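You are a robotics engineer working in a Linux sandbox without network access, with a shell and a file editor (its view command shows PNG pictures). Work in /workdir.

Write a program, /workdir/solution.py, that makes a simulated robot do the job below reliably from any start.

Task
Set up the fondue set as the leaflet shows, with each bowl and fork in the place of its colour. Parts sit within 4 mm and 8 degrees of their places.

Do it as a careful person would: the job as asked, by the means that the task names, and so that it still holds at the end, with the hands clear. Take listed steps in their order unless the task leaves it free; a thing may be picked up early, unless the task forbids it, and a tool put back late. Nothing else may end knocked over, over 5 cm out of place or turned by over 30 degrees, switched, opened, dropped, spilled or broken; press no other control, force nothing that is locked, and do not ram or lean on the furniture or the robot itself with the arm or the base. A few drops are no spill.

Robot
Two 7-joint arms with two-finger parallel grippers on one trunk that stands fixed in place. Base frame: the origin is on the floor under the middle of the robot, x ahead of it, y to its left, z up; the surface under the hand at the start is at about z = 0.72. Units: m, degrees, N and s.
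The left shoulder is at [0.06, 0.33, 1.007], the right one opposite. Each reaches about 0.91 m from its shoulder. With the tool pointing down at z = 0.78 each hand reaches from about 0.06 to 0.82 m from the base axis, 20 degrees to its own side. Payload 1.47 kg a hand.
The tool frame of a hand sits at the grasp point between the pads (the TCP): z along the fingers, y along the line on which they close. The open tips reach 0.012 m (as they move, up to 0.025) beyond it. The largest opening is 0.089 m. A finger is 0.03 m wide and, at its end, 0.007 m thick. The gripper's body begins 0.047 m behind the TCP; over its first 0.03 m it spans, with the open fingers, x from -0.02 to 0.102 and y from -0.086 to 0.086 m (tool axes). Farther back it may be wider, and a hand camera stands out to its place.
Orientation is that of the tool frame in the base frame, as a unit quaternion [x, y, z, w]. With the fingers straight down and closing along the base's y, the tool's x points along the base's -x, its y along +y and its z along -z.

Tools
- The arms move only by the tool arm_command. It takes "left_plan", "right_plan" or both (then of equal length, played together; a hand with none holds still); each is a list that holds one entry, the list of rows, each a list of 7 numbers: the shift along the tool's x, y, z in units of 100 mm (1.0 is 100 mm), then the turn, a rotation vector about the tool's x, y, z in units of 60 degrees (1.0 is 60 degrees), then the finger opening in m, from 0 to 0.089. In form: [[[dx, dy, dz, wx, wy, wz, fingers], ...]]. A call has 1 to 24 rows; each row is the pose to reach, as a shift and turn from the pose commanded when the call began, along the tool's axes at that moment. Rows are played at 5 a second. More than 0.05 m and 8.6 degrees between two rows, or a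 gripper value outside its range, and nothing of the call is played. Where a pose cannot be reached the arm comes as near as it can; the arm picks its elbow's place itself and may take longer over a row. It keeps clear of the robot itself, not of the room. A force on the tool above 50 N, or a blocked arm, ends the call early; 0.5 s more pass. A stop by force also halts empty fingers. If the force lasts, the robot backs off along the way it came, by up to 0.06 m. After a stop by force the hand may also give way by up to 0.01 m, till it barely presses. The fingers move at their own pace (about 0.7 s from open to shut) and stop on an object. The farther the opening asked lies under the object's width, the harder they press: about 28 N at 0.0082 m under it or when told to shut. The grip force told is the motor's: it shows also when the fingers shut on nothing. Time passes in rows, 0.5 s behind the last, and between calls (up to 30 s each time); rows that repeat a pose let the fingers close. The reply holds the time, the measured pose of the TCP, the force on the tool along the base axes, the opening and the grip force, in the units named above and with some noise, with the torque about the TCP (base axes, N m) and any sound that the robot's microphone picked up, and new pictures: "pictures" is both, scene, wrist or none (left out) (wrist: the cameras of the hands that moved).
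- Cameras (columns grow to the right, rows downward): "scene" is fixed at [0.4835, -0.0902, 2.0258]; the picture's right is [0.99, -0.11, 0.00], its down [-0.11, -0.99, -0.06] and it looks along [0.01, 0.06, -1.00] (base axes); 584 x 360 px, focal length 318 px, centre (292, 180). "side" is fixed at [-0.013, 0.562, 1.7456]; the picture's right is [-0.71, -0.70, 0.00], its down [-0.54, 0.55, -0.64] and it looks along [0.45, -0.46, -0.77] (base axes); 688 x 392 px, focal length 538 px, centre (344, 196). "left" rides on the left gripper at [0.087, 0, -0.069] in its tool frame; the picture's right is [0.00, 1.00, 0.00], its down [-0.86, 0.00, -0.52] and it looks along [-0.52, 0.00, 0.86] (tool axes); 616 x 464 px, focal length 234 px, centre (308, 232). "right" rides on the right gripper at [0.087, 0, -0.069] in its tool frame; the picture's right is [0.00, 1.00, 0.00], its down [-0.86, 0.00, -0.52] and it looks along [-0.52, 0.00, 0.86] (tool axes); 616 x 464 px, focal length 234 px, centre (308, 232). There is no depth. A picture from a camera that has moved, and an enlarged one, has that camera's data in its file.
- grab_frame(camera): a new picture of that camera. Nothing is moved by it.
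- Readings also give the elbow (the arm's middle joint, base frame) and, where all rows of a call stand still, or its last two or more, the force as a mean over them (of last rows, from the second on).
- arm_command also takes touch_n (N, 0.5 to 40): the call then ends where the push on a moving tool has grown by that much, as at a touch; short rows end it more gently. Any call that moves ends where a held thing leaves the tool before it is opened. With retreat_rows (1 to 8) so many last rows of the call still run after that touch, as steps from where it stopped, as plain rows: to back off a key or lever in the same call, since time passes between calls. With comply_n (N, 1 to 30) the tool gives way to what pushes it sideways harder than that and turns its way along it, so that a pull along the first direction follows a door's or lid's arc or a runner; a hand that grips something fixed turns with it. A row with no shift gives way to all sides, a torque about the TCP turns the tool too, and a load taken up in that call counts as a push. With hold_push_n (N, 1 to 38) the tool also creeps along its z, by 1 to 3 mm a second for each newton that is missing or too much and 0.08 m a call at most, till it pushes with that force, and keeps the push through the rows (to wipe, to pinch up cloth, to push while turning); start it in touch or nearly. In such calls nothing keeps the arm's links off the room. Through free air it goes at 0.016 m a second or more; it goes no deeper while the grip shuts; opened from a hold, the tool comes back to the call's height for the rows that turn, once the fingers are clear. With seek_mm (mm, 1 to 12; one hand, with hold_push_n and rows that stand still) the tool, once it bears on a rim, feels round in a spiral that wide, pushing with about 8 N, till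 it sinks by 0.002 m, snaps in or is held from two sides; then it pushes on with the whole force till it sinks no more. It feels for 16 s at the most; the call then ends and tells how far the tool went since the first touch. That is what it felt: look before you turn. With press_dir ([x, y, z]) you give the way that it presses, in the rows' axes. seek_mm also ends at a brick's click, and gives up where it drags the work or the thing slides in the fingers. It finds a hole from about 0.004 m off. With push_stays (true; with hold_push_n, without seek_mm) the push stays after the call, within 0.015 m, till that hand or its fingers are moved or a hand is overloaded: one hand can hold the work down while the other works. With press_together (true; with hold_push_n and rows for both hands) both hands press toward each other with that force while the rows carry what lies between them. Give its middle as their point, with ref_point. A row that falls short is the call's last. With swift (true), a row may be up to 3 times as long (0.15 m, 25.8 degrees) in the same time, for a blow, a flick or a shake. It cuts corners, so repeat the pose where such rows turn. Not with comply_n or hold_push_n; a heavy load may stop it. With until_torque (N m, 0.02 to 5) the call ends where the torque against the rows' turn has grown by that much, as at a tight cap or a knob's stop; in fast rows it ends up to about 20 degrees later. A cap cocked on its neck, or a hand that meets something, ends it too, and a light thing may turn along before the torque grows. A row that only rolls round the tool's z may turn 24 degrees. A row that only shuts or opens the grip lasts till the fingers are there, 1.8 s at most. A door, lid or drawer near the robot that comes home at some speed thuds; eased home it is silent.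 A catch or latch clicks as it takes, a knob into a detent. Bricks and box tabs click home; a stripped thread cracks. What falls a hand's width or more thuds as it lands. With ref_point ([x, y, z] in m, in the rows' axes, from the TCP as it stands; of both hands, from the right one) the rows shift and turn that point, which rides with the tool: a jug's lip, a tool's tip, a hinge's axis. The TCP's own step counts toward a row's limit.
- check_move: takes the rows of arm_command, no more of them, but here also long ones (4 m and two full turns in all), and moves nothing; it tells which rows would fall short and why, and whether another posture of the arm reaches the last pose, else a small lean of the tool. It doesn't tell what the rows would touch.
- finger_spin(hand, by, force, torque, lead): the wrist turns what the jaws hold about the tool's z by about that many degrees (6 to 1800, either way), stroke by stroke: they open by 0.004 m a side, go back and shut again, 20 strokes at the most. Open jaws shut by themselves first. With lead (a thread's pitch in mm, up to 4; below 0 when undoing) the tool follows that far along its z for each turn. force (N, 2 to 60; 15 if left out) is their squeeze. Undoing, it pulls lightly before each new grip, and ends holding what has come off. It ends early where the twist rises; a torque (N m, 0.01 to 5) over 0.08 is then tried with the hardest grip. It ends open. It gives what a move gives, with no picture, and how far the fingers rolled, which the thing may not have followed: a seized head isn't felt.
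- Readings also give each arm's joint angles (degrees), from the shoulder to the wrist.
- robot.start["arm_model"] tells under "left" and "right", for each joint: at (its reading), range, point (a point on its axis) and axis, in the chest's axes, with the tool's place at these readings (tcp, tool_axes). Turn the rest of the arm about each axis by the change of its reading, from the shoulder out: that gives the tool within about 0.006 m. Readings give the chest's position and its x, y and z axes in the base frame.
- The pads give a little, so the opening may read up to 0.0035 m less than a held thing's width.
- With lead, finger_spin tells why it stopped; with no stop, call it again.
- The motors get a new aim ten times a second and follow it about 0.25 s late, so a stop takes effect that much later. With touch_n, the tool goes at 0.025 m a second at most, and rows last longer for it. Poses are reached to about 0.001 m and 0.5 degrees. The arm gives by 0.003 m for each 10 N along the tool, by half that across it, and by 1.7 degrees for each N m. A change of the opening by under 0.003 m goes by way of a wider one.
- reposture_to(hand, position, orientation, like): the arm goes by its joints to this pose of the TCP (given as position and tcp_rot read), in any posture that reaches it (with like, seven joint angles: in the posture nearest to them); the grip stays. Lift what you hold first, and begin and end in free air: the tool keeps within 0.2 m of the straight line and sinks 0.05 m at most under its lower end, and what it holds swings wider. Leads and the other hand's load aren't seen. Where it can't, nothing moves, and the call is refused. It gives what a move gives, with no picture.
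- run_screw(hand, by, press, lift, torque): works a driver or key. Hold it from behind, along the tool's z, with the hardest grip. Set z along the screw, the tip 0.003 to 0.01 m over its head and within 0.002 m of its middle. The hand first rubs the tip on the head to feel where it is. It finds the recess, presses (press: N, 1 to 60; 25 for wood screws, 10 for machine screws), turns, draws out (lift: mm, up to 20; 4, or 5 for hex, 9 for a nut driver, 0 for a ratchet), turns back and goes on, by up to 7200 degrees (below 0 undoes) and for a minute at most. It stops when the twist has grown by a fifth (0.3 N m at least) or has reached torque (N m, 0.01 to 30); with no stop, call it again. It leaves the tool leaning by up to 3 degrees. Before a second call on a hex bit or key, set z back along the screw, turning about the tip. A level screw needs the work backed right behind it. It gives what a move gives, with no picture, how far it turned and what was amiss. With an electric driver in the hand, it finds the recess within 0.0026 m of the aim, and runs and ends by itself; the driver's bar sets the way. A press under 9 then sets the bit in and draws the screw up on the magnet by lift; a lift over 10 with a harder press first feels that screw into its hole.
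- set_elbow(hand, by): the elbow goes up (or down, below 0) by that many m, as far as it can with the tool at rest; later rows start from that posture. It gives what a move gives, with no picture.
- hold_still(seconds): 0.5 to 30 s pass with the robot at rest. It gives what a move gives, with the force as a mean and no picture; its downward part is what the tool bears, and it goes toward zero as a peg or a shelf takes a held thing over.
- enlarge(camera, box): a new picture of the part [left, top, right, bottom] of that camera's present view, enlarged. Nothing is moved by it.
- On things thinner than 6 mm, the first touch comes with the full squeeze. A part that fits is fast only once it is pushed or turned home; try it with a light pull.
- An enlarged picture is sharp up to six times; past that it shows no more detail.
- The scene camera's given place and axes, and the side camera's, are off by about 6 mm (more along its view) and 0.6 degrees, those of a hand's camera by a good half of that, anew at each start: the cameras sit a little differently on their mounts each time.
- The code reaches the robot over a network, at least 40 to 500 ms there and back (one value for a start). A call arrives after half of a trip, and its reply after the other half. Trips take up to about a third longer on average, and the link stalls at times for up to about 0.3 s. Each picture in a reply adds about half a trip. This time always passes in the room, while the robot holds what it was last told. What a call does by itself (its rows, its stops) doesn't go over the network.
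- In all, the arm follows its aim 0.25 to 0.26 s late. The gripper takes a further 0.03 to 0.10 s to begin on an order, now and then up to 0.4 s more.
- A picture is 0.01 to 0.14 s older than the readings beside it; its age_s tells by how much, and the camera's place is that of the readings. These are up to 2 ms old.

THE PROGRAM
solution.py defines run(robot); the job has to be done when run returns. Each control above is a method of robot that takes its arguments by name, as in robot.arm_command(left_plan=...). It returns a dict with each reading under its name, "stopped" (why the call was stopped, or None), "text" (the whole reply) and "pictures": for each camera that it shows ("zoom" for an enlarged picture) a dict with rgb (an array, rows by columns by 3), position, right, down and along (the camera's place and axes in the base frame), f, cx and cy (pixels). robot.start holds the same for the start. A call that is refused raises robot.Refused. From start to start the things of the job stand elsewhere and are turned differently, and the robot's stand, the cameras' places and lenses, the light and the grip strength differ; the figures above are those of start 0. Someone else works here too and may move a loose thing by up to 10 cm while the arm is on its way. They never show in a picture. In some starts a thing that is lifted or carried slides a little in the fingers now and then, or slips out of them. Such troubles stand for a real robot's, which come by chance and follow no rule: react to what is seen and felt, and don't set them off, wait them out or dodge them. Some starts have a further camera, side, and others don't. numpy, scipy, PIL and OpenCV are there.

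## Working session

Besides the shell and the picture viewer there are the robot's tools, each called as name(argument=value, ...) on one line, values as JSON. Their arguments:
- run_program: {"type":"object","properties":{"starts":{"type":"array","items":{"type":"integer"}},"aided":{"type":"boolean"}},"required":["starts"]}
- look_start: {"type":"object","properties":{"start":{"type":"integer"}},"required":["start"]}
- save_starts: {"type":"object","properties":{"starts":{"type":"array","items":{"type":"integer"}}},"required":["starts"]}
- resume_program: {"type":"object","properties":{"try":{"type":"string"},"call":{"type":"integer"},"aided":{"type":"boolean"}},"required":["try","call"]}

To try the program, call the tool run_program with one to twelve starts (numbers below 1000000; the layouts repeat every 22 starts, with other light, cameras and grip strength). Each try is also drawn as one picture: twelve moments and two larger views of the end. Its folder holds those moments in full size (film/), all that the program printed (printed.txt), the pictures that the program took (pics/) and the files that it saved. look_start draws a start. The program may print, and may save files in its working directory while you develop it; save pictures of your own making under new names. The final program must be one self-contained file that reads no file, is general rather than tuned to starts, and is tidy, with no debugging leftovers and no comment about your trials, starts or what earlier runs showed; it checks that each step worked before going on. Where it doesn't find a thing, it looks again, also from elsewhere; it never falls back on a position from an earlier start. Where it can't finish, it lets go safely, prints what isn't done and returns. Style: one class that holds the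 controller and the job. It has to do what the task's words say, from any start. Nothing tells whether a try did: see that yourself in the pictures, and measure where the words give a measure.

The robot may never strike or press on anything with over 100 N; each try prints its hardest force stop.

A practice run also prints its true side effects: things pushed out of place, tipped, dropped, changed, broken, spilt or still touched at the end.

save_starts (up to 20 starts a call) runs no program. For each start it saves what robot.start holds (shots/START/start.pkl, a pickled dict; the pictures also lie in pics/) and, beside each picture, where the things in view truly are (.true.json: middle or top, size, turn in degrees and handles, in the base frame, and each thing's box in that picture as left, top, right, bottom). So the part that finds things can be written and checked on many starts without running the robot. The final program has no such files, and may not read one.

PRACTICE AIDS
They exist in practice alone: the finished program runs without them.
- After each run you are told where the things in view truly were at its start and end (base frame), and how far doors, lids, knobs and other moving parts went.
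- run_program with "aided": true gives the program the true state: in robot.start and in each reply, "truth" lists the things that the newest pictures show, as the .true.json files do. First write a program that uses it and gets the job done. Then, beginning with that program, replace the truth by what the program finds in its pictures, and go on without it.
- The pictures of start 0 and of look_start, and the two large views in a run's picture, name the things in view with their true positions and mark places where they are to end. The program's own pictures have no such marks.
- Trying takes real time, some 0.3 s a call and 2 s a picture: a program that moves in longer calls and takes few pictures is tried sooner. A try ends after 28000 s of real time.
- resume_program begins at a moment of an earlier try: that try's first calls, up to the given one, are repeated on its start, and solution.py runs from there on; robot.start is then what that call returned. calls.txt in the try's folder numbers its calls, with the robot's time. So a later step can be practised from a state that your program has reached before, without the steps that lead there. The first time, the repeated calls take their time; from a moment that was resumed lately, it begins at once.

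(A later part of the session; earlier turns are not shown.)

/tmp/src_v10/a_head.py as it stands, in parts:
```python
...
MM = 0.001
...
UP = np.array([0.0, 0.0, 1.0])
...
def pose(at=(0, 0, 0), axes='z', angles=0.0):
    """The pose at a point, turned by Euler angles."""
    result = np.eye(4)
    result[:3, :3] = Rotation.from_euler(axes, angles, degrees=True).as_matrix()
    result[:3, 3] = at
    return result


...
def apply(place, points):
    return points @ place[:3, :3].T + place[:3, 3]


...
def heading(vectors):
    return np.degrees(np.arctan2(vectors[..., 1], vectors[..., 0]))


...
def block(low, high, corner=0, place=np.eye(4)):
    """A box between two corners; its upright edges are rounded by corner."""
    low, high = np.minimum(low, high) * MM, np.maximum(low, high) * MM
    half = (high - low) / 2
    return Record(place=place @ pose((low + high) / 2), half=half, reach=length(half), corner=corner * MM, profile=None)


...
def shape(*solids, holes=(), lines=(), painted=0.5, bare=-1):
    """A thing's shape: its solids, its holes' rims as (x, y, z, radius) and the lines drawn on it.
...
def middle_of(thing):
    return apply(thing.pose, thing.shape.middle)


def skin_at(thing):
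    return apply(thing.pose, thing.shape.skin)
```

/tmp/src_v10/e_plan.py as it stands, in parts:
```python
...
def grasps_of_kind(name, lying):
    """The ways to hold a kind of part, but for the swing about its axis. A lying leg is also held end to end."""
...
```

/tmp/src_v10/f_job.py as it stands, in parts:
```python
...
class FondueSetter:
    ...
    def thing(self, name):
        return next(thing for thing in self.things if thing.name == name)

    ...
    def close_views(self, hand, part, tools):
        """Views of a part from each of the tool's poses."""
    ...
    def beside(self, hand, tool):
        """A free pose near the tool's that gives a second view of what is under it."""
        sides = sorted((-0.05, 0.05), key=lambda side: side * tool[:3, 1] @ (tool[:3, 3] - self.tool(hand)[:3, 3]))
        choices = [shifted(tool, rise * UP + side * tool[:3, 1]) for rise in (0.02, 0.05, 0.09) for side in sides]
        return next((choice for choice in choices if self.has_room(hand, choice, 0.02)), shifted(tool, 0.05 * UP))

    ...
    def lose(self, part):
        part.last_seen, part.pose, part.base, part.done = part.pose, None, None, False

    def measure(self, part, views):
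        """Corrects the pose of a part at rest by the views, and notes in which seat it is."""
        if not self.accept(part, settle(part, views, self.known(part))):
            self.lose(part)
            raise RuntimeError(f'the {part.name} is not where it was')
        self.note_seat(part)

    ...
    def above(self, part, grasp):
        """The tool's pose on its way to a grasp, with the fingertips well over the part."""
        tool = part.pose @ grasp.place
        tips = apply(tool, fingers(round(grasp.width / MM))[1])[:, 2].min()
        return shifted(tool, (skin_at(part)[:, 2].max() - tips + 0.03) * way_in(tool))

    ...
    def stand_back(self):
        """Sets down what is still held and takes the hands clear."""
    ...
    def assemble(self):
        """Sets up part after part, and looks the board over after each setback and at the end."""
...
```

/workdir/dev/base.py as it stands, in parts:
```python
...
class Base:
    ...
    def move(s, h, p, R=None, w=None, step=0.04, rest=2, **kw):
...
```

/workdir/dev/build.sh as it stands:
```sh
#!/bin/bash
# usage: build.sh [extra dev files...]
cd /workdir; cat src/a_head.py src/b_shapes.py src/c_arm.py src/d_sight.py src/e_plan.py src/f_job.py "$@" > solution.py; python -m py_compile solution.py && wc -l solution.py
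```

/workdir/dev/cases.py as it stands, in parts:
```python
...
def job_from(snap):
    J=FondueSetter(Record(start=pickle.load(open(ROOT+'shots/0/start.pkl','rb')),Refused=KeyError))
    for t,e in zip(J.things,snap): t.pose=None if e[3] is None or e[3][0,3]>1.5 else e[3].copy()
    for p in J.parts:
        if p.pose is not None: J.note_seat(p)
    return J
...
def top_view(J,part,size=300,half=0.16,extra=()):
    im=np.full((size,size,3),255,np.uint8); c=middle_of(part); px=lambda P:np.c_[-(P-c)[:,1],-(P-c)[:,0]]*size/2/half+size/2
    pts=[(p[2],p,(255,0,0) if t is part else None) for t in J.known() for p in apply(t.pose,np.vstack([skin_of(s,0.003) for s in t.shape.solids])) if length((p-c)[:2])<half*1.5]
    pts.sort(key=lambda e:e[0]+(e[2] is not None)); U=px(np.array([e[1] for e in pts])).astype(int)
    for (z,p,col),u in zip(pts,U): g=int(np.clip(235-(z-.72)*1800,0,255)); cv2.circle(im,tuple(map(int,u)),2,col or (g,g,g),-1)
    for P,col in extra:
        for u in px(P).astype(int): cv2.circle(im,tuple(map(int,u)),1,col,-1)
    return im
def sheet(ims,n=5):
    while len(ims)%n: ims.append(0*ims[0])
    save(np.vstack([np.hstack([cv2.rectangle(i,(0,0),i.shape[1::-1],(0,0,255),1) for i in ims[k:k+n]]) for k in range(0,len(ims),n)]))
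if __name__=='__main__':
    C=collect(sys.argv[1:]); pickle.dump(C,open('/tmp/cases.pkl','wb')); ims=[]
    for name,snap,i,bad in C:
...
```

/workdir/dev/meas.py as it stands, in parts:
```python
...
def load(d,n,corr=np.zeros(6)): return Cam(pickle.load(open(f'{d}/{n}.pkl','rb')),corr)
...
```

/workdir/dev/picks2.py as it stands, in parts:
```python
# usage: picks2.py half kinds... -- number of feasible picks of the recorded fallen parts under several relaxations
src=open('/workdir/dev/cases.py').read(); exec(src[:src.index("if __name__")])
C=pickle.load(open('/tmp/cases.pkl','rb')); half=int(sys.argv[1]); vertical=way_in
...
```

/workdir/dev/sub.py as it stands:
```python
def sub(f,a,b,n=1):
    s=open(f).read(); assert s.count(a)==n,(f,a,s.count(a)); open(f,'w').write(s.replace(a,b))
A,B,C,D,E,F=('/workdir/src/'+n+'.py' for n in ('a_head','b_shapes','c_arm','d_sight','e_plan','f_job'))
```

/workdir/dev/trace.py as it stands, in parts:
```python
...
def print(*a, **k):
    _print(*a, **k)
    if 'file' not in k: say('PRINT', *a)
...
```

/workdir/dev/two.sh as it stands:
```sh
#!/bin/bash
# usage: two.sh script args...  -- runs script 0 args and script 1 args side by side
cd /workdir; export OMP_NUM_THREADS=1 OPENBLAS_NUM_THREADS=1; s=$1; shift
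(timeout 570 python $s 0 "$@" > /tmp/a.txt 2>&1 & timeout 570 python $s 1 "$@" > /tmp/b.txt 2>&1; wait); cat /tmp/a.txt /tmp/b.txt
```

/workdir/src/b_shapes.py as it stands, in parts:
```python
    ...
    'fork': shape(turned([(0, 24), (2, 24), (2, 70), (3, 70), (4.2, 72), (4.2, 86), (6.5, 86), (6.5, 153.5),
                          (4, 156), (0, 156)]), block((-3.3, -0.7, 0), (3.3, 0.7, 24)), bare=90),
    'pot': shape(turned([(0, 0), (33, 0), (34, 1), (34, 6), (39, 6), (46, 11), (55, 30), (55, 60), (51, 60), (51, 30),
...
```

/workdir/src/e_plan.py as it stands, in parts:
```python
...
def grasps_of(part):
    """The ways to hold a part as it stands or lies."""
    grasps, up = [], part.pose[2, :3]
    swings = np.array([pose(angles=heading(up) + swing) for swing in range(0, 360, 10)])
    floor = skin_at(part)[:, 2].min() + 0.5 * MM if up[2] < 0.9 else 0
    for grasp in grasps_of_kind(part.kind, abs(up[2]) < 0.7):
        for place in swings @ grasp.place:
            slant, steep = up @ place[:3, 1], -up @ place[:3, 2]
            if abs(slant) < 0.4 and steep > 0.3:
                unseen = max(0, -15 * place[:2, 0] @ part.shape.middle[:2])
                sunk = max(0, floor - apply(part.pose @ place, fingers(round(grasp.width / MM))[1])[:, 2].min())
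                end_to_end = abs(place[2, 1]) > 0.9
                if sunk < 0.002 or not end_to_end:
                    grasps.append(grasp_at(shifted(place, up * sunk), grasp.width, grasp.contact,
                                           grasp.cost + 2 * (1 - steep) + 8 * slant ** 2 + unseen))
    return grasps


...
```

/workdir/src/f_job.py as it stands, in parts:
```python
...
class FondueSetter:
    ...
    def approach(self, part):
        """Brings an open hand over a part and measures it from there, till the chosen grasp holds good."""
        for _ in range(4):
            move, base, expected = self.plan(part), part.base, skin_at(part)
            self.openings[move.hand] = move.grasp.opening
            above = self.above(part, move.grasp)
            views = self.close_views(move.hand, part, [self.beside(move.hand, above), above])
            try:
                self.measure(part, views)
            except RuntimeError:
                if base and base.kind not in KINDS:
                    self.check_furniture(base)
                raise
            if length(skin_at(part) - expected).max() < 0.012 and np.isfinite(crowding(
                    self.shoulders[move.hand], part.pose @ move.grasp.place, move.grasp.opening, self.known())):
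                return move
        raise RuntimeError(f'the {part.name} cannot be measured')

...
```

```bash
cd /workdir && export OMP_NUM_THREADS=1 OPENBLAS_NUM_THREADS=1 && cat > /tmp/v.py <<'E'
src=open('/workdir/dev/cases.py').read(); exec(src[:src.index("if __name__")])
C=pickle.load(open('/tmp/cases.pkl','rb')); ims=[]
BAD='8:314 48:1077 49:104 49:496 56:590 140:527 140:632 151:1506 151:1633 51:777 53:1671 140:343 140:488 140:539 135:1107'.split()
for name,snap,i,bad in C:
    if name.split()[1] in BAD:
        J=job_from(snap); im=top_view(J,J.things[i],280,0.18); cv2.putText(im,f'{name[2:]} z{middle_of(J.things[i])[2]:.3f}',(3,14),0,0.5,(0,0,255),1); ims.append(im)
sheet(ims)
E
python /tmp/v.py
```

```text
(no output)
```

View /tmp/m.png

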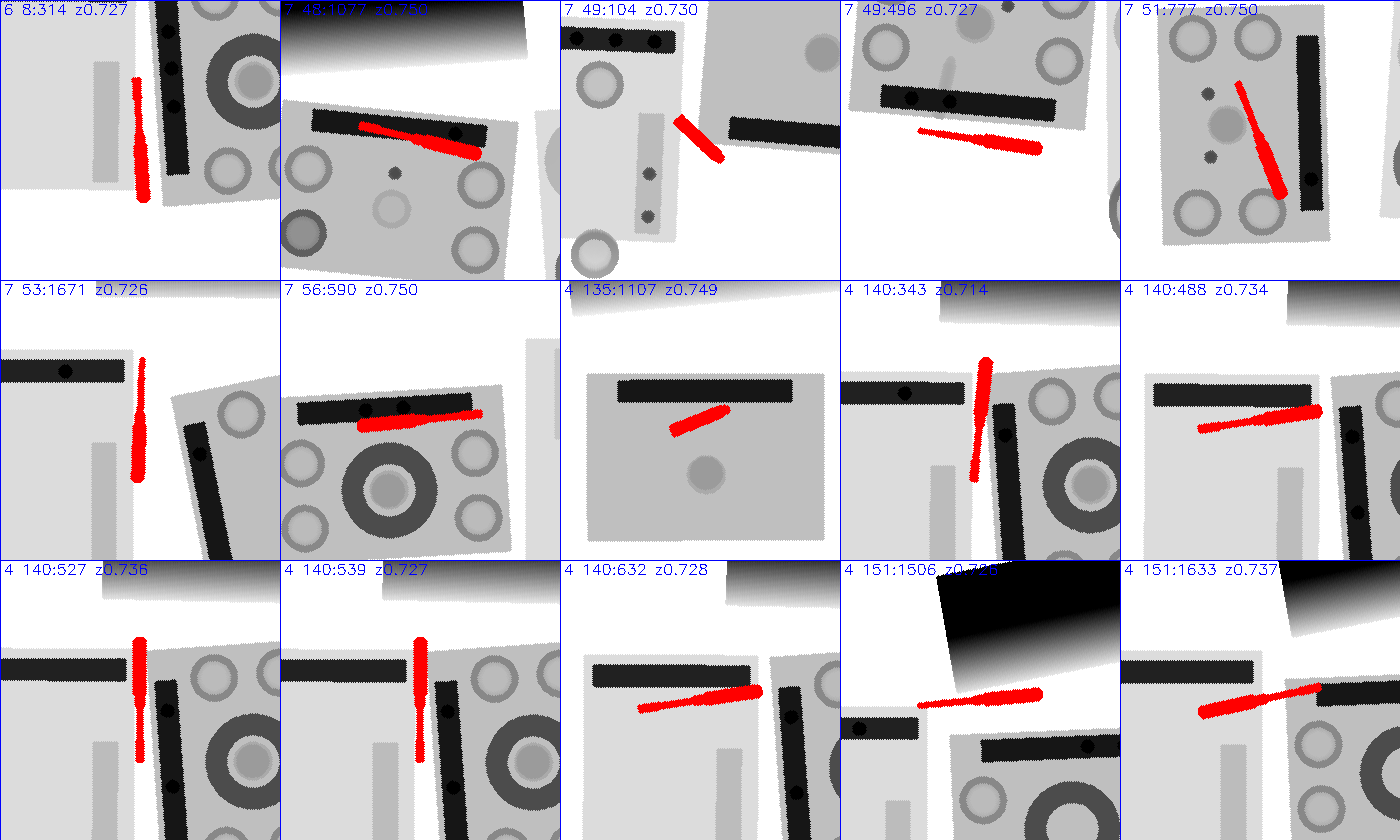

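```bash
cd /workdir && export OMP_NUM_THREADS=1 OPENBLAS_NUM_THREADS=1 && python - <<'E'
exec(open('/workdir/dev/sub.py').read())
sub(E,'''    """The ways to hold a part as it stands or lies."""
    grasps, up = [], part.pose[2, :3]
    swings = np.array([pose(angles=heading(up) + swing) for swing in range(0, 360, 10)])
    floor = skin_at(part)[:, 2].min() + 0.5 * MM if up[2] < 0.9 else 0
    for grasp in grasps_of_kind(part.kind, abs(up[2]) < 0.7):
        for place''','''    """The ways to hold a part as it stands or lies. The fingertips stay above the underside of one that lies."""
    grasps, up = [], part.pose[2, :3]
    lying, lowest = abs(up[2]) < 0.7, skin_at(part)[:, 2].min() if up[2] < 0.9 else 0
    swings = np.array([pose(angles=heading(up) + swing) for swing in range(0, 360, 10)])
    for grasp in grasps_of_kind(part.kind, lying):
        end_to_end = abs(grasp.place[2, 1]) > 0.9
        underside = apply(part.pose, apply(grasp.place, grasp.contact) * UP)[2] - part.shape.radius
        floor = max(lowest, underside if lying and not end_to_end else 0) + 0.5 * MM
        for place''')
sub(E,'''                end_to_end = abs(place[2, 1]) > 0.9
''','')
sub(B,'''block((-3.3, -0.7, 0), (3.3, 0.7, 24)), bare=90),''','''block((-3.3, -0.7, 0), (3.3, 0.7, 24)), painted=0.3, bare=90),''')
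sub(F,'''            above = self.above(part, move.grasp)
            views = self.close_views(move.hand, part, [self.beside(move.hand, above), above])
            try:
                self.measure(part, views)
            except RuntimeError:
''','''            target, above = part.pose @ move.grasp.place, self.above(part, move.grasp)
            views = self.close_views(move.hand, part, [self.beside(move.hand, above), above])
            try:
                self.measure(part, views)
            except RuntimeError:
                self.spoilt.append(target)
''')
E
python /tmp/t267.py | grep sure; time dev/two.sh dev/plans.py fork leg
```

```text
90 sure 0.63 [0.7687 0.2299 0.8247] paint [1.0, np.float64(0.86)] support [array([20.5, 25.6]), array([17.7, 22.8])]
98 sure 0.62 [0.7685 0.2303 0.8235] paint [np.float64(0.94), np.float64(0.93)] support [array([15.9, 20.2]), array([17.8, 22. ])]
106 sure 0.64 [0.7685 0.23   0.8249] paint [1.0, np.float64(0.85)] support [array([16.3, 21.1]), array([17. , 22.2])]
slow 017 50:836 32
slow 017 51:823 24
slow 024 137:378 26
44 cases 13 bad 291s 16 8:314:f 17 48:1077:f 17 49:104:l 17 49:228:l!go 17 49:496:f 17 50:836:f!carry 17 51:823:f!carry 17 56:590:f 24 135:1107:l 24 140:527:f 24 140:632:f 24 151:1506:f 24 151:1633:f
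slow 017 54:1331 18
slow 017 56:507 19
slow 024 146:168 17
slow 024 148:116 27
40 cases 7 bad 295s 17 51:777:f 17 53:1671:f 24 135:1182:l 24 135:1288:l 24 140:343:f 24 140:488:f 24 140:539:f
real	4m55.005s
user	9m33.606s
sys	0m6.377s
```

```bash
cd /workdir && cat > /tmp/body.py <<'E'
def body(J):
    J.lose(J.thing('yellow fork')); J.assemble(); J.stand_back(); print([p.name for p in J.parts if not p.done])
E
python dev/mkexp.py 999_start262 2 /tmp/body.py > /tmp/exp.py && dev/build.sh dev/trace.py /tmp/exp.py
```

```text
1859 solution.py
```

resume_program(try="028_start262", call=317)

```text
start 262: the program ran to its end; ended at 1065 s after 123 calls; force stops 0; side effects: none; picture: runs/029_start262/film.png
truly, at the start (base frame, m): fondue board middle [0.553, -0.02, 0.779], turned -96.0 degrees; stand leg middle [0.415, 0.195, 0.768], turned -90.0 degrees; stand leg middle [0.47, 0.195, 0.768], turned -90.0 degrees; stand leg middle [0.525, 0.195, 0.768], turned -90.0 degrees; candle cup middle [0.45, -0.534, 0.732], turned -117.0 degrees; tea light middle [0.376, -0.475, 0.728], turned 177.0 degrees; pot ring middle [0.592, -0.267, 0.744], turned -91.0 degrees; fondue pot middle [0.449, -0.297, 0.758], turned -1.0 degrees; fondue lid middle [0.62, -0.461, 0.751], turned -35.0 degrees; red dip bowl middle [0.836, 0.266, 0.741], turned 117.0 degrees; red fondue fork middle [0.64, 0.245, 0.824], turned -90.0 degrees; yellow dip bowl middle [0.334, 0.155, 0.741], turned -140.0 degrees; yellow fondue fork middle [0.64, 0.345, 0.824], turned -90.0 degrees; green dip bowl middle [0.554, 0.256, 0.749], turned -111.0 degrees; green fondue fork middle [0.64, 0.195, 0.824], turned -90.0 degrees; blue dip bowl middle [0.344, 0.049, 0.741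], turned 123.0 degrees
truly, at the end (base frame, m): fondue board middle [0.553, -0.02, 0.779], turned -96.0 degrees; stand leg middle [0.505, -0.055, 0.77], turned -87.0 degrees; stand leg middle [0.514, 0.025, 0.77], turned -86.0 degrees; stand leg middle [0.58, -0.022, 0.77], turned -96.0 degrees; candle cup middle [0.533, -0.018, 0.744], turned -128.0 degrees; tea light middle [0.533, -0.018, 0.756], turned -152.0 degrees; pot ring middle [0.533, -0.017, 0.804], turned -96.0 degrees; fondue pot middle [0.501, -0.014, 0.831], turned -93.0 degrees; fondue lid middle [0.534, -0.017, 0.875], turned -31.0 degrees; red dip bowl middle [0.503, 0.099, 0.753], turned 61.0 degrees; red fondue fork middle [0.645, 0.043, 0.83], turned -97.0 degrees; yellow dip bowl middle [0.586, 0.089, 0.753], turned 147.0 degrees; yellow fondue fork middle [0.64, -0.005, 0.83], turned 81.0 degrees; green dip bowl middle [0.563, -0.134, 0.753], turned -134.0 degrees; green fondue fork middle [0.634, -0.052, 0.83], turned -96.0 degrees; blue dip bowl middle [0.48, -0.124, 0.753], turned 127.0 degrees
[]
```

```bash
cd /workdir && grep -v '^\S* \S*    ' runs/029_start262/log.txt | cut -c1-150 | head -40; dev/build.sh; awk 'length>120' solution.py; rm -rf /tmp/src_v11; cp -r src /tmp/src_v11; cp solution.py /tmp/solution_v11.py; python -c "import ast;ast.parse(open('solution.py').read())"
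```

```text
[0 781s] seat cup board True
[0 781s] seat tea light cup True
[0 781s] seat leg board True
[0 781s] seat leg board True
[0 781s] seat leg board True
[0 781s] seat ring board True
[0 781s] seat blue bowl board True
[0 781s] seat green bowl board True
[0 781s] seat yellow bowl board True
[0 781s] seat red bowl board True
[0 781s] seat blue fork board True
[0 781s] seat green fork board True
[0 781s] seat red fork rack False
[7 802s] accept yellow fork OK 0.70 moved  [0.5609 0.1648 0.7375] tilt 96.1 yaw -72.7
[7 802s] spot_anyhow yellow fork True cpu 10
[7 802s] PLAN yellow fork left lean -90 width 4 cost 3.41 to [0.52  0.397 0.734] cpu 18
[11 817s] accept yellow fork OK 0.70 moved [-0.1  0.2 -1.3] [0.5608 0.165  0.7363] tilt 95.9 yaw -72.9
[18 832s] accept yellow fork OK 0.57 moved [-0.2 -1.  -0.7] [0.5204 0.3182 0.7588] tilt 90.3 yaw -0.1
[20 836s] set_in True left -1.5
[25 842s] accept yellow fork OK 0.66 moved [2.  1.4 0.1] [0.5223 0.3204 0.7346] tilt 89.9 yaw 0.3
[25 842s] PLAN yellow fork left lean -50 width 13 cost 2.34 to ('board', (-24, 105, 32), 180) cpu 20
[29 848s] accept yellow fork OK 0.77 moved [ 0.2  0.1 -0.2] [0.5225 0.3205 0.7344] tilt 90.0 yaw 0.4
[37 873s] accept yellow fork OK 0.72 moved [0.3 0.5 0.5] [ 0.6402 -0.0052  0.9416] tilt 0.4 yaw 83.5
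[37 873s] accept board OK 0.75 moved [-0.5 -0.2 -0. ] [ 0.5524 -0.0198  0.779 ] tilt 0.0 yaw -96.2
[39 880s] set_in True left 0.1
[44 887s] accept yellow fork OK 0.86 moved [ 0.3  0.1 -0.2] [ 0.6398 -0.005   0.8298] tilt 0.0 yaw 83.8
[44 887s] seat yellow fork board True
[49 900s] seat yellow fork board True
[49 900s] SPIN yellow fork [ 0.6398 -0.005   0.83  ] tilt 0.0 yaw 79.8
[49 900s] DONE yellow fork
[49 900s] PLAN red fork left lean 10 width 13 cost 0.06 to ('board', (-72, 105, 32), 180) cpu 26
[53 911s] accept red fork OK 0.81 moved [-0.2 -1.6  0. ] [0.64   0.2435 0.824 ] tilt 0.0 yaw 90.0
[53 911s] seat red fork rack False
[59 926s] accept red fork OK 0.55 moved [0.1 0.2 0.7] [0.6445 0.0429 0.9414] tilt 0.4 yaw 83.6
[59 926s] accept board OK 0.69 moved [0.6 0.1 0. ] [ 0.553  -0.0197  0.779 ] tilt 0.0 yaw -96.2
[63 938s] set_in True left 0.5
[68 945s] accept red fork OK 0.80 moved [0.2 0.1 0.3] [0.6455 0.0427 0.8303] tilt 0.1 yaw 83.8
[68 945s] seat red fork board True
[73 955s] seat red fork board True
[73 955s] SPIN red fork [0.6455 0.0427 0.83  ] tilt 0.0 yaw 81.8
1758 solution.py
```

run_program(starts=[270,271,272,273,274,275,276,277,278,279,280,281])

```text
start 270: the program ran to its end; ended at 1019 s after 417 calls; force stops 0; side effects: none; picture: runs/030_start270/film.png
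truly, at the start (base frame, m): fondue board middle [0.508, -0.032, 0.779], turned -172.0 degrees; stand leg middle [0.419, 0.179, 0.768], turned -95.0 degrees; stand leg middle [0.474, 0.174, 0.768], turned -95.0 degrees; stand leg middle [0.529, 0.169, 0.768], turned -95.0 degrees; candle cup middle [0.588, -0.543, 0.732], turned 8.0 degrees; tea light middle [0.768, -0.318, 0.728], turned -162.0 degrees; pot ring middle [0.597, -0.278, 0.744], turned -90.0 degrees; fondue pot middle [0.394, -0.302, 0.758], turned -27.0 degrees; fondue lid middle [0.597, -0.406, 0.757], turned -90.0 degrees; red dip bowl middle [0.409, 0.318, 0.749], turned -81.0 degrees; red fondue fork middle [0.648, 0.208, 0.824], turned -95.0 degrees; yellow dip bowl middle [0.558, 0.237, 0.749], turned 129.0 degrees; yellow fondue fork middle [0.657, 0.307, 0.824], turned -95.0 degrees; green dip bowl middle [0.592, 0.329, 0.749], turned -172.0 degrees; green fondue fork middle [0.643, 0.158, 0.824], turned -95.0 degrees; blue dip bowl middle [0.336, 0.176, 0.741], turned 136.0 degrees
truly, at the end (base frame, m): fondue board middle [0.508, -0.034, 0.779], turned -172.0 degrees; stand leg middle [0.462, 0.003, 0.77], turned -90.0 degrees; stand leg middle [0.542, 0.015, 0.77], turned -93.0 degrees; stand leg middle [0.512, -0.06, 0.77], turned -93.0 degrees; candle cup middle [0.505, -0.013, 0.744], turned 8.0 degrees; tea light middle [0.504, -0.013, 0.756], turned -166.0 degrees; pot ring middle [0.505, -0.014, 0.804], turned -52.0 degrees; fondue pot middle [0.499, 0.018, 0.831], turned -172.0 degrees; fondue lid middle [0.505, -0.013, 0.875], turned -93.0 degrees; red dip bowl middle [0.61, 0.043, 0.753], turned -80.0 degrees; red fondue fork middle [0.591, -0.108, 0.83], turned -174.0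 degrees; yellow dip bowl middle [0.622, -0.041, 0.753], turned 135.0 degrees; yellow fondue fork middle [0.544, -0.115, 0.83], turned -173.0 degrees; green dip bowl middle [0.401, -0.071, 0.753], turned 133.0 degrees; green fondue fork middle [0.496, -0.121, 0.83], turned -172.0 degrees; blue dip bowl middle [0.389, 0.012, 0.753], turned 136.0 degrees
The fondue set is set up.

start 271: the program ran to its end; ended at 1138 s after 382 calls; force stops 0; side effects: none; picture: runs/030_start271/film.png
truly, at the start (base frame, m): fondue board middle [0.623, -0.027, 0.779], turned -179.0 degrees; stand leg middle [0.515, 0.195, 0.768], turned -90.0 degrees; stand leg middle [0.57, 0.195, 0.768], turned -90.0 degrees; stand leg middle [0.625, 0.195, 0.768], turned -90.0 degrees; candle cup middle [0.443, -0.259, 0.732], turned -134.0 degrees; tea light middle [0.439, -0.355, 0.728], turned 109.0 degrees; pot ring middle [0.711, -0.287, 0.744], turned -94.0 degrees; fondue pot middle [0.567, -0.309, 0.758], turned -4.0 degrees; fondue lid middle [0.704, -0.494, 0.749], turned -38.0 degrees; red dip bowl middle [0.744, 0.432, 0.741], turned -74.0 degrees; red fondue fork middle [0.74, 0.245, 0.824], turned -90.0 degrees; yellow dip bowl middle [0.434, 0.278, 0.741], turned -47.0 degrees; yellow fondue fork middle [0.74, 0.345, 0.824], turned -90.0 degrees; green dip bowl middle [0.845, 0.356, 0.741], turned -37.0 degrees; green fondue fork middle [0.74, 0.195, 0.824], turned -90.0 degrees; blue dip bowl middle [0.528, 0.416, 0.741], turned 140.0 degrees
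truly, at the end (base frame, m): fondue board middle [0.623, -0.027, 0.779], turned -179.0 degrees; stand leg middle [0.623, -0.054, 0.77], turned -80.0 degrees; stand leg middle [0.663, 0.017, 0.77], turned -89.0 degrees; stand leg middle [0.581, 0.015, 0.77], turned -89.0 degrees; candle cup middle [0.623, -0.006, 0.744], turned -130.0 degrees; tea light middle [0.623, -0.007, 0.756], turned 110.0 degrees; pot ring middle [0.623, -0.007, 0.804], turned -59.0 degrees; fondue pot middle [0.623, 0.024, 0.831], turned -178.0 degrees; fondue lid middle [0.623, -0.008, 0.875], turned -8.0 degrees; red dip bowl middle [0.733, 0.038, 0.753], turned -45.0 degrees; red fondue fork middle [0.697, -0.111, 0.83], turned -179.0 degrees; yellow dip bowl middle [0.736, -0.046, 0.753], turned -16.0 degrees; yellow fondue fork middle [0.649, -0.111, 0.83], turned -179.0 degrees; green dip bowl middle [0.512, -0.051, 0.753], turned -147.0 degrees; green fondue fork middle [0.6, -0.112, 0.83], turned -178.0 degrees; blue dip bowl middle [0.509, 0.033, 0.753], turned 144.0 degrees
The fondue set is set up.

start 272: the program ran to its end; ended at 942 s after 369 calls; force stops 0; side effects: none; picture: runs/030_start272/film.png
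truly, at the start (base frame, m): fondue board middle [0.591, -0.108, 0.779], turned 4.0 degrees; stand leg middle [0.486, 0.062, 0.768], turned -90.0 degrees; stand leg middle [0.541, 0.061, 0.768], turned -90.0 degrees; stand leg middle [0.596, 0.061, 0.768], turned -90.0 degrees; candle cup middle [0.555, -0.595, 0.732], turned -95.0 degrees; tea light middle [0.591, -0.513, 0.736], turned 25.0 degrees; pot ring middle [0.663, -0.334, 0.744], turned -93.0 degrees; fondue pot middle [0.442, -0.417, 0.758], turned -163.0 degrees; fondue lid middle [0.727, -0.518, 0.75], turned -20.0 degrees; red dip bowl middle [0.743, 0.291, 0.741], turned -2.0 degrees; red fondue fork middle [0.711, 0.111, 0.824], turned -90.0 degrees; yellow dip bowl middle [0.497, 0.152, 0.749], turned -34.0 degrees; yellow fondue fork middle [0.711, 0.211, 0.824], turned -90.0 degrees; green dip bowl middle [0.463, 0.298, 0.741], turned 93.0 degrees; green fondue fork middle [0.711, 0.061, 0.824], turned -90.0 degrees; blue dip bowl middle [0.635, 0.233, 0.749], turned -102.0 degrees
truly, at the end (base frame, m): fondue board middle [0.591, -0.108, 0.779], turned 4.0 degrees; stand leg middle [0.635, -0.149, 0.77], turned -86.0 degrees; stand leg middle [0.554, -0.155, 0.77], turned -86.0 degrees; stand leg middle [0.59, -0.081, 0.77], turned -86.0 degrees; candle cup middle [0.593, -0.128, 0.744], turned -90.0 degrees; tea light middle [0.593, -0.127, 0.756], turned 31.0 degrees; pot ring middle [0.593, -0.128, 0.804], turned -116.0 degrees; fondue pot middle [0.596, -0.159, 0.831], turned 4.0 degrees; fondue lid middle [0.595, -0.128, 0.875], turned -16.0 degrees; red dip bowl middle [0.483, -0.178, 0.753], turned 22.0 degrees; red fondue fork middle [0.513, -0.029, 0.83], turned -176.0 degrees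; yellow dip bowl middle [0.479, -0.095, 0.753], turned -40.0 degrees; yellow fondue fork middle [0.561, -0.025, 0.83], turned -176.0 degrees; green dip bowl middle [0.702, -0.078, 0.753], turned 90.0 degrees; green fondue fork middle [0.609, -0.021, 0.83], turned -176.0 degrees; blue dip bowl middle [0.707, -0.162, 0.753], turned -56.0 degrees
The fondue set is set up.

start 273: the program ran to its end; ended at 1052 s after 403 calls; force stops 0; side effects: none; picture: runs/030_start273/film.png
truly, at the start (base frame, m): fondue board middle [0.479, -0.025, 0.779], turned 11.0 degrees; stand leg middle [0.415, 0.195, 0.768], turned -90.0 degrees; stand leg middle [0.47, 0.195, 0.768], turned -90.0 degrees; stand leg middle [0.525, 0.195, 0.768], turned -90.0 degrees; candle cup middle [0.535, -0.403, 0.74], turned 129.0 degrees; tea light middle [0.47, -0.542, 0.728], turned -76.0 degrees; pot ring middle [0.613, -0.293, 0.744], turned -90.0 degrees; fondue pot middle [0.339, -0.278, 0.75], turned 1.0 degrees; fondue lid middle [0.666, -0.463, 0.754], turned -138.0 degrees; red dip bowl middle [0.348, 0.175, 0.741], turned 37.0 degrees; red fondue fork middle [0.64, 0.245, 0.824], turned -90.0 degrees; yellow dip bowl middle [0.472, 0.251, 0.749], turned 167.0 degrees; yellow fondue fork middle [0.64, 0.345, 0.824], turned -90.0 degrees; green dip bowl middle [0.582, 0.281, 0.749], turned -119.0 degrees; green fondue fork middle [0.64, 0.195, 0.824], turned -90.0 degrees; blue dip bowl middle [0.84, 0.308, 0.741], turned -129.0 degrees
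truly, at the end (base frame, m): fondue board middle [0.479, -0.025, 0.779], turned 11.0 degrees; stand leg middle [0.528, -0.06, 0.77], turned -89.0 degrees; stand leg middle [0.448, -0.076, 0.77], turned -89.0 degrees; stand leg middle [0.474, 0.002, 0.77], turned -78.0 degrees; candle cup middle [0.483, -0.045, 0.744], turned 121.0 degrees; tea light middle [0.483, -0.045, 0.756], turned -77.0 degrees; pot ring middle [0.484, -0.045, 0.804], turned -108.0 degrees; fondue pot middle [0.489, -0.075, 0.831], turned 11.0 degrees; fondue lid middle [0.485, -0.043, 0.875], turned -137.0 degrees; red dip bowl middle [0.382, -0.107, 0.753], turned 40.0 degrees; red fondue fork middle [0.392, 0.044, 0.83], turned -169.0 degrees; yellow dip bowl middle [0.366, -0.026, 0.753], turned 169.0 degrees; yellow fondue fork middle [0.439, 0.054, 0.83], turned -165.0 degrees; green dip bowl middle [0.585, 0.018, 0.753], turned -66.0 degrees; green fondue fork middle [0.486, 0.063, 0.83], turned -169.0 degrees; blue dip bowl middle [0.601, -0.063, 0.753], turned -128.0 degrees
Setback: the grip on the cup missed.
Setback: the cup is not where it was.
The fondue set is set up.

start 274: the program ran to its end; ended at 1081 s after 407 calls; force stops 0; side effects: none; picture: runs/030_start274/film.png
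truly, at the start (base frame, m): fondue board middle [0.604, -0.023, 0.779], turned -99.0 degrees; stand leg middle [0.536, 0.234, 0.768], turned -90.0 degrees; stand leg middle [0.591, 0.234, 0.768], turned -90.0 degrees; stand leg middle [0.646, 0.234, 0.768], turned -90.0 degrees; candle cup middle [0.39, -0.501, 0.732], turned -96.0 degrees; tea light middle [0.611, -0.546, 0.728], turned 166.0 degrees; pot ring middle [0.647, -0.278, 0.744], turned -90.0 degrees; fondue pot middle [0.404, -0.352, 0.749], turned -94.0 degrees; fondue lid middle [0.499, -0.521, 0.741], turned 0.0 degrees; red dip bowl middle [0.64, 0.394, 0.749], turned 3.0 degrees; red fondue fork middle [0.761, 0.284, 0.824], turned -90.0 degrees; yellow dip bowl middle [0.421, 0.338, 0.741], turned 68.0 degrees; yellow fondue fork middle [0.761, 0.384, 0.824], turned -90.0 degrees; green dip bowl middle [0.39, 0.066, 0.741], turned -60.0 degrees; green fondue fork middle [0.761, 0.234, 0.824], turned -90.0 degrees; blue dip bowl middle [0.629, 0.3, 0.749], turned 33.0 degrees
truly, at the end (base frame, m): fondue board middle [0.604, -0.023, 0.779], turned -98.0 degrees; stand leg middle [0.566, 0.023, 0.77], turned -88.0 degrees; stand leg middle [0.63, -0.027, 0.77], turned -89.0 degrees; stand leg middle [0.554, -0.057, 0.77], turned -88.0 degrees; candle cup middle [0.584, -0.021, 0.744], turned -96.0 degrees; tea light middle [0.585, -0.021, 0.756], turned 165.0 degrees; pot ring middle [0.584, -0.021, 0.804], turned -98.0 degrees; fondue pot middle [0.554, -0.016, 0.831], turned -98.0 degrees; fondue lid middle [0.584, -0.021, 0.875], turned 2.0 degrees; red dip bowl middle [0.558, 0.096, 0.753], turned 7.0 degrees; red fondue fork middle [0.698, 0.035, 0.83], turned -98.0 degrees; yellow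 dip bowl middle [0.642, 0.085, 0.753], turned 79.0 degrees; yellow fondue fork middle [0.691, -0.012, 0.83], turned -96.0 degrees; green dip bowl middle [0.609, -0.137, 0.753], turned -58.0 degrees; green fondue fork middle [0.684, -0.06, 0.83], turned -99.0 degrees; blue dip bowl middle [0.526, -0.125, 0.753], turned 33.0 degrees
Setback: the grip on the red bowl missed.
Setback: the red bowl is not where it was.
The fondue set is set up.

start 275: the program ran to its end; ended at 1023 s after 387 calls; force stops 0; side effects: none; picture: runs/030_start275/film.png
truly, at the start (base frame, m): fondue board middle [0.553, -0.03, 0.779], turned -91.0 degrees; stand leg middle [0.415, 0.195, 0.768], turned -90.0 degrees; stand leg middle [0.47, 0.195, 0.768], turned -90.0 degrees; stand leg middle [0.525, 0.195, 0.768], turned -90.0 degrees; candle cup middle [0.333, -0.293, 0.732], turned 131.0 degrees; tea light middle [0.327, -0.392, 0.728], turned 29.0 degrees; pot ring middle [0.597, -0.278, 0.744], turned -90.0 degrees; fondue pot middle [0.455, -0.31, 0.758], turned 0.0 degrees; fondue lid middle [0.597, -0.497, 0.746], turned 150.0 degrees; red dip bowl middle [0.853, 0.358, 0.741], turned -76.0 degrees; red fondue fork middle [0.64, 0.245, 0.824], turned -90.0 degrees; yellow dip bowl middle [0.761, 0.349, 0.741], turned 166.0 degrees; yellow fondue fork middle [0.64, 0.345, 0.824], turned -90.0 degrees; green dip bowl middle [0.328, 0.196, 0.741], turned -16.0 degrees; green fondue fork middle [0.64, 0.195, 0.824], turned -90.0 degrees; blue dip bowl middle [0.456, 0.407, 0.741], turned -79.0 degrees
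truly, at the end (base frame, m): fondue board middle [0.552, -0.029, 0.779], turned -91.0 degrees; stand leg middle [0.508, -0.069, 0.77], turned -87.0 degrees; stand leg middle [0.509, 0.012, 0.77], turned -91.0 degrees; stand leg middle [0.58, -0.03, 0.77], turned -71.0 degrees; candle cup middle [0.533, -0.03, 0.744], turned 131.0 degrees; tea light middle [0.533, -0.03, 0.756], turned 23.0 degrees; pot ring middle [0.533, -0.029, 0.804], turned -91.0 degrees; fondue pot middle [0.501, -0.027, 0.831], turned -91.0 degrees; fondue lid middle [0.532, -0.029, 0.875], turned 149.0 degrees; red dip bowl middle [0.493, 0.084, 0.753], turned -147.0 degrees; red fondue fork middle [0.639, 0.041, 0.83], turned -90.0 degrees; yellow dip bowl middle [0.576, 0.081, 0.753], turned 167.0 degrees; yellow fondue fork middle [0.638, -0.006, 0.83], turned -91.0 degrees; green dip bowl middle [0.572, -0.141, 0.753], turned -17.0 degrees; green fondue fork middle [0.637, -0.054, 0.83], turned -92.0 degrees; blue dip bowl middle [0.487, -0.14, 0.753], turned -73.0 degrees
The fondue set is set up.

start 276: the program ran to its end; ended at 997 s after 384 calls; force stops 0; side effects: none; picture: runs/030_start276/film.png
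truly, at the start (base frame, m): fondue board middle [0.492, -0.031, 0.779], turned -87.0 degrees; stand leg middle [0.415, 0.195, 0.768], turned -90.0 degrees; stand leg middle [0.47, 0.195, 0.768], turned -90.0 degrees; stand leg middle [0.525, 0.195, 0.768], turned -90.0 degrees; candle cup middle [0.5, -0.526, 0.732], turned -90.0 degrees; tea light middle [0.706, -0.277, 0.728], turned -9.0 degrees; pot ring middle [0.597, -0.278, 0.744], turned -90.0 degrees; fondue pot middle [0.425, -0.342, 0.758], turned 44.0 degrees; fondue lid middle [0.636, -0.473, 0.75], turned 25.0 degrees; red dip bowl middle [0.327, 0.128, 0.741], turned 111.0 degrees; red fondue fork middle [0.64, 0.245, 0.824], turned -90.0 degrees; yellow dip bowl middle [0.803, 0.256, 0.741], turned 162.0 degrees; yellow fondue fork middle [0.64, 0.345, 0.824], turned -90.0 degrees; green dip bowl middle [0.542, 0.403, 0.745], turned 93.0 degrees; green fondue fork middle [0.64, 0.195, 0.824], turned -90.0 degrees; blue dip bowl middle [0.555, 0.296, 0.749], turned -52.0 degrees
truly, at the end (base frame, m): fondue board middle [0.492, -0.032, 0.779], turned -87.0 degrees; stand leg middle [0.451, -0.075, 0.77], turned -84.0 degrees; stand leg middle [0.519, -0.03, 0.77], turned -82.0 degrees; stand leg middle [0.446, 0.006, 0.77], turned -66.0 degrees; candle cup middle [0.471, -0.033, 0.744], turned -88.0 degrees; tea light middle [0.471, -0.034, 0.756], turned -6.0 degrees; pot ring middle [0.472, -0.033, 0.804], turned -86.0 degrees; fondue pot middle [0.441, -0.036, 0.831], turned -87.0 degrees; fondue lid middle [0.473, -0.034, 0.875], turned 32.0 degrees; red dip bowl middle [0.424, 0.076, 0.753], turned 115.0 degrees; red fondue fork middle [0.572, 0.046, 0.83], turned -86.0 degrees;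 yellow dip bowl middle [0.507, 0.081, 0.753], turned -173.0 degrees; yellow fondue fork middle [0.576, -0.002, 0.83], turned -86.0 degrees; green dip bowl middle [0.52, -0.143, 0.753], turned 54.0 degrees; green fondue fork middle [0.579, -0.05, 0.83], turned -87.0 degrees; blue dip bowl middle [0.437, -0.148, 0.753], turned -49.0 degrees
The fondue set is set up.

start 277: the program ran to its end; ended at 999 s after 421 calls; force stops 0; side effects: none; picture: runs/030_start277/film.png
truly, at the start (base frame, m): fondue board middle [0.639, -0.12, 0.779], turned -94.0 degrees; stand leg middle [0.515, 0.095, 0.768], turned -90.0 degrees; stand leg middle [0.57, 0.095, 0.768], turned -90.0 degrees; stand leg middle [0.625, 0.095, 0.768], turned -90.0 degrees; candle cup middle [0.454, -0.247, 0.732], turned -5.0 degrees; tea light middle [0.542, -0.668, 0.728], turned 76.0 degrees; pot ring middle [0.697, -0.378, 0.744], turned -90.0 degrees; fondue pot middle [0.5, -0.52, 0.758], turned -93.0 degrees; fondue lid middle [0.731, -0.529, 0.757], turned -13.0 degrees; red dip bowl middle [0.509, 0.293, 0.746], turned 11.0 degrees; red fondue fork middle [0.74, 0.145, 0.824], turned -90.0 degrees; yellow dip bowl middle [0.453, -0.101, 0.741], turned -164.0 degrees; yellow fondue fork middle [0.74, 0.245, 0.824], turned -90.0 degrees; green dip bowl middle [0.415, 0.199, 0.741], turned 136.0 degrees; green fondue fork middle [0.74, 0.095, 0.824], turned -90.0 degrees; blue dip bowl middle [0.457, -0.017, 0.741], turned -95.0 degrees
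truly, at the end (base frame, m): fondue board middle [0.638, -0.12, 0.779], turned -94.0 degrees; stand leg middle [0.591, -0.157, 0.77], turned -94.0 degrees; stand leg middle [0.597, -0.076, 0.77], turned -94.0 degrees; stand leg middle [0.665, -0.121, 0.77], turned -94.0 degrees; candle cup middle [0.618, -0.118, 0.744], turned -2.0 degrees; tea light middle [0.619, -0.117, 0.756], turned 75.0 degrees; pot ring middle [0.618, -0.118, 0.804], turned -94.0 degrees; fondue pot middle [0.586, -0.118, 0.831], turned -93.0 degrees; fondue lid middle [0.617, -0.118, 0.875], turned -16.0 degrees; red dip bowl middle [0.583, -0.004, 0.753], turned 16.0 degrees; red fondue fork middle [0.728, -0.053, 0.83], turned -93.0 degrees; yellow dip bowl middle [0.668, -0.009, 0.753], turned -155.0 degrees; yellow fondue fork middle [0.724, -0.101, 0.83], turned -93.0 degrees; green dip bowl middle [0.651, -0.233, 0.753], turned 134.0 degrees; green fondue fork middle [0.721, -0.15, 0.83], turned -94.0 degrees; blue dip bowl middle [0.568, -0.227, 0.753], turned -92.0 degrees
The fondue set is set up.

start 278: the program ran to its end; ended at 1061 s after 441 calls; force stops 0; side effects: none; picture: runs/030_start278/film.png
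truly, at the start (base frame, m): fondue board middle [0.513, -0.004, 0.779], turned -174.0 degrees; stand leg middle [0.419, 0.201, 0.768], turned -90.0 degrees; stand leg middle [0.474, 0.201, 0.768], turned -90.0 degrees; stand leg middle [0.529, 0.201, 0.768], turned -90.0 degrees; candle cup middle [0.318, -0.487, 0.732], turned 85.0 degrees; tea light middle [0.424, -0.539, 0.728], turned 145.0 degrees; pot ring middle [0.603, -0.254, 0.744], turned -87.0 degrees; fondue pot middle [0.445, -0.285, 0.758], turned 162.0 degrees; fondue lid middle [0.63, -0.411, 0.757], turned 55.0 degrees; red dip bowl middle [0.774, 0.294, 0.741], turned -43.0 degrees; red fondue fork middle [0.644, 0.252, 0.824], turned -90.0 degrees; yellow dip bowl middle [0.559, 0.288, 0.749], turned 156.0 degrees; yellow fondue fork middle [0.644, 0.352, 0.824], turned -90.0 degrees; green dip bowl middle [0.335, 0.172, 0.741], turned -176.0 degrees; green fondue fork middle [0.644, 0.202, 0.824], turned -90.0 degrees; blue dip bowl middle [0.443, 0.298, 0.749], turned 23.0 degrees
truly, at the end (base frame, m): fondue board middle [0.513, -0.004, 0.779], turned -174.0 degrees; stand leg middle [0.468, 0.035, 0.77], turned -94.0 degrees; stand leg middle [0.516, -0.031, 0.77], turned -94.0 degrees; stand leg middle [0.55, 0.043, 0.77], turned -85.0 degrees; candle cup middle [0.511, 0.017, 0.744], turned 92.0 degrees; tea light middle [0.511, 0.017, 0.756], turned 147.0 degrees; pot ring middle [0.512, 0.016, 0.804], turned -54.0 degrees; fondue pot middle [0.509, 0.046, 0.831], turned -174.0 degrees; fondue lid middle [0.513, 0.015, 0.875], turned 51.0 degrees; red dip bowl middle [0.619, 0.069, 0.753], turned -39.0 degrees; red fondue fork middle [0.593, -0.081, 0.83], turned -175.0 degrees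; yellow dip bowl middle [0.627, -0.014, 0.753], turned 140.0 degrees; yellow fondue fork middle [0.546, -0.086, 0.83], turned -174.0 degrees; green dip bowl middle [0.405, -0.038, 0.753], turned -174.0 degrees; green fondue fork middle [0.498, -0.091, 0.83], turned -175.0 degrees; blue dip bowl middle [0.396, 0.047, 0.753], turned -22.0 degrees
Setback: the cup slipped out of the fingers.
The fondue set is set up.

start 279: the program ran to its end; ended at 1034 s after 397 calls; force stops 0; side effects: none; picture: runs/030_start279/film.png
truly, at the start (base frame, m): fondue board middle [0.525, -0.067, 0.779], turned 3.0 degrees; stand leg middle [0.395, 0.208, 0.768], turned -86.0 degrees; stand leg middle [0.45, 0.211, 0.768], turned -86.0 degrees; stand leg middle [0.505, 0.215, 0.768], turned -86.0 degrees; candle cup middle [0.329, -0.461, 0.732], turned -87.0 degrees; tea light middle [0.317, -0.364, 0.728], turned 75.0 degrees; pot ring middle [0.596, -0.286, 0.744], turned -77.0 degrees; fondue pot middle [0.465, -0.349, 0.758], turned 13.0 degrees; fondue lid middle [0.626, -0.47, 0.752], turned 98.0 degrees; red dip bowl middle [0.798, 0.351, 0.741], turned 51.0 degrees; red fondue fork middle [0.616, 0.272, 0.824], turned -86.0 degrees; yellow dip bowl middle [0.369, 0.1, 0.741], turned -18.0 degrees; yellow fondue fork middle [0.61, 0.372, 0.824], turned -86.0 degrees; green dip bowl middle [0.545, 0.312, 0.749], turned -109.0 degrees; green fondue fork middle [0.619, 0.222, 0.824], turned -86.0 degrees; blue dip bowl middle [0.392, 0.368, 0.749], turned 13.0 degrees
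truly, at the end (base frame, m): fondue board middle [0.524, -0.068, 0.779], turned 2.0 degrees; stand leg middle [0.486, -0.113, 0.77], turned -87.0 degrees; stand leg middle [0.567, -0.11, 0.77], turned -88.0 degrees; stand leg middle [0.523, -0.041, 0.77], turned -88.0 degrees; candle cup middle [0.525, -0.088, 0.744], turned -88.0 degrees; tea light middle [0.524, -0.087, 0.756], turned 72.0 degrees; pot ring middle [0.526, -0.088, 0.804], turned -117.0 degrees; fondue pot middle [0.528, -0.12, 0.831], turned 3.0 degrees; fondue lid middle [0.526, -0.088, 0.875], turned 103.0 degrees; red dip bowl middle [0.415, -0.136, 0.753], turned 56.0 degrees; red fondue fork middle [0.449, 0.014, 0.83], turned 2.0 degrees; yellow dip bowl middle [0.412, -0.051, 0.753], turned 3.0 degrees; yellow fondue fork middle [0.497, 0.016, 0.83], turned 3.0 degrees; green dip bowl middle [0.635, -0.042, 0.753], turned -84.0 degrees; green fondue fork middle [0.544, 0.018, 0.83], turned 3.0 degrees; blue dip bowl middle [0.639, -0.126, 0.753], turned 53.0 degrees
The fondue set is set up.

start 280: the program ran to its end; ended at 992 s after 401 calls; force stops 0; side effects: none; picture: runs/030_start280/film.png
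truly, at the start (base frame, m): fondue board middle [0.676, -0.132, 0.779], turned 95.0 degrees; stand leg middle [0.515, 0.095, 0.768], turned -90.0 degrees; stand leg middle [0.57, 0.095, 0.768], turned -90.0 degrees; stand leg middle [0.625, 0.095, 0.768], turned -90.0 degrees; candle cup middle [0.496, -0.144, 0.732], turned 43.0 degrees; tea light middle [0.412, -0.381, 0.728], turned 105.0 degrees; pot ring middle [0.691, -0.385, 0.744], turned -85.0 degrees; fondue pot middle [0.549, -0.483, 0.758], turned 176.0 degrees; fondue lid middle [0.752, -0.579, 0.75], turned 32.0 degrees; red dip bowl middle [0.492, 0.309, 0.741], turned -132.0 degrees; red fondue fork middle [0.74, 0.145, 0.824], turned -90.0 degrees; yellow dip bowl middle [0.851, 0.264, 0.741], turned -99.0 degrees; yellow fondue fork middle [0.74, 0.245, 0.824], turned -90.0 degrees; green dip bowl middle [0.648, 0.251, 0.749], turned -94.0 degrees; green fondue fork middle [0.74, 0.095, 0.824], turned -90.0 degrees; blue dip bowl middle [0.408, 0.149, 0.741], turned 123.0 degrees
truly, at the end (base frame, m): fondue board middle [0.676, -0.132, 0.779], turned 95.0 degrees; stand leg middle [0.716, -0.088, 0.77], turned -85.0 degrees; stand leg middle [0.723, -0.169, 0.77], turned -84.0 degrees; stand leg middle [0.649, -0.135, 0.77], turned -96.0 degrees; candle cup middle [0.697, -0.131, 0.744], turned 48.0 degrees; tea light middle [0.697, -0.13, 0.756], turned 97.0 degrees; pot ring middle [0.696, -0.13, 0.804], turned -25.0 degrees; fondue pot middle [0.727, -0.126, 0.831], turned 95.0 degrees; fondue lid middle [0.696, -0.13, 0.875], turned 27.0 degrees; red dip bowl middle [0.748, -0.239, 0.753], turned -125.0 degrees; red fondue fork middle [0.597, -0.211, 0.83], turned -85.0 degrees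; yellow dip bowl middle [0.663, -0.246, 0.753], turned -131.0 degrees; yellow fondue fork middle [0.594, -0.163, 0.83], turned -85.0 degrees; green dip bowl middle [0.645, -0.022, 0.753], turned -129.0 degrees; green fondue fork middle [0.59, -0.115, 0.83], turned -85.0 degrees; blue dip bowl middle [0.73, -0.016, 0.753], turned 179.0 degrees
The fondue set is set up.

start 281: the program ran to its end; ended at 1053 s after 390 calls; force stops 0; side effects: none; picture: runs/030_start281/film.png
truly, at the start (base frame, m): fondue board middle [0.623, -0.014, 0.779], turned -94.0 degrees; stand leg middle [0.515, 0.195, 0.768], turned -90.0 degrees; stand leg middle [0.57, 0.195, 0.768], turned -90.0 degrees; stand leg middle [0.625, 0.195, 0.768], turned -90.0 degrees; candle cup middle [0.451, -0.055, 0.732], turned 60.0 degrees; tea light middle [0.87, -0.335, 0.728], turned 2.0 degrees; pot ring middle [0.667, -0.297, 0.744], turned -82.0 degrees; fondue pot middle [0.511, -0.453, 0.758], turned -54.0 degrees; fondue lid middle [0.76, -0.48, 0.749], turned 84.0 degrees; red dip bowl middle [0.595, 0.418, 0.741], turned 75.0 degrees; red fondue fork middle [0.74, 0.245, 0.824], turned -90.0 degrees; yellow dip bowl middle [0.426, 0.13, 0.741], turned -87.0 degrees; yellow fondue fork middle [0.74, 0.345, 0.824], turned -90.0 degrees; green dip bowl middle [0.618, 0.286, 0.749], turned -143.0 degrees; green fondue fork middle [0.74, 0.195, 0.824], turned -90.0 degrees; blue dip bowl middle [0.842, 0.38, 0.741], turned 66.0 degrees
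truly, at the end (base frame, m): fondue board middle [0.622, -0.015, 0.779], turned -94.0 degrees; stand leg middle [0.581, 0.029, 0.77], turned -95.0 degrees; stand leg middle [0.575, -0.052, 0.77], turned -95.0 degrees; stand leg middle [0.649, -0.017, 0.77], turned -95.0 degrees; candle cup middle [0.602, -0.013, 0.744], turned 55.0 degrees; tea light middle [0.602, -0.014, 0.756], turned -2.0 degrees; pot ring middle [0.602, -0.013, 0.804], turned -94.0 degrees; fondue pot middle [0.571, -0.012, 0.831], turned -94.0 degrees; fondue lid middle [0.604, -0.014, 0.875], turned 80.0 degrees; red dip bowl middle [0.569, 0.101, 0.753], turned 70.0 degrees; red fondue fork middle [0.712, 0.05, 0.83], turned -94.0 degrees; yellow dip bowl middle [0.652, 0.095, 0.753], turned -139.0 degrees; yellow fondue fork middle [0.708, 0.002, 0.83], turned -95.0 degrees; green dip bowl middle [0.635, -0.128, 0.753], turned -116.0 degrees; green fondue fork middle [0.705, -0.045, 0.83], turned -95.0 degrees; blue dip bowl middle [0.551, -0.122, 0.753], turned 94.0 degrees
The fondue set is set up.
```

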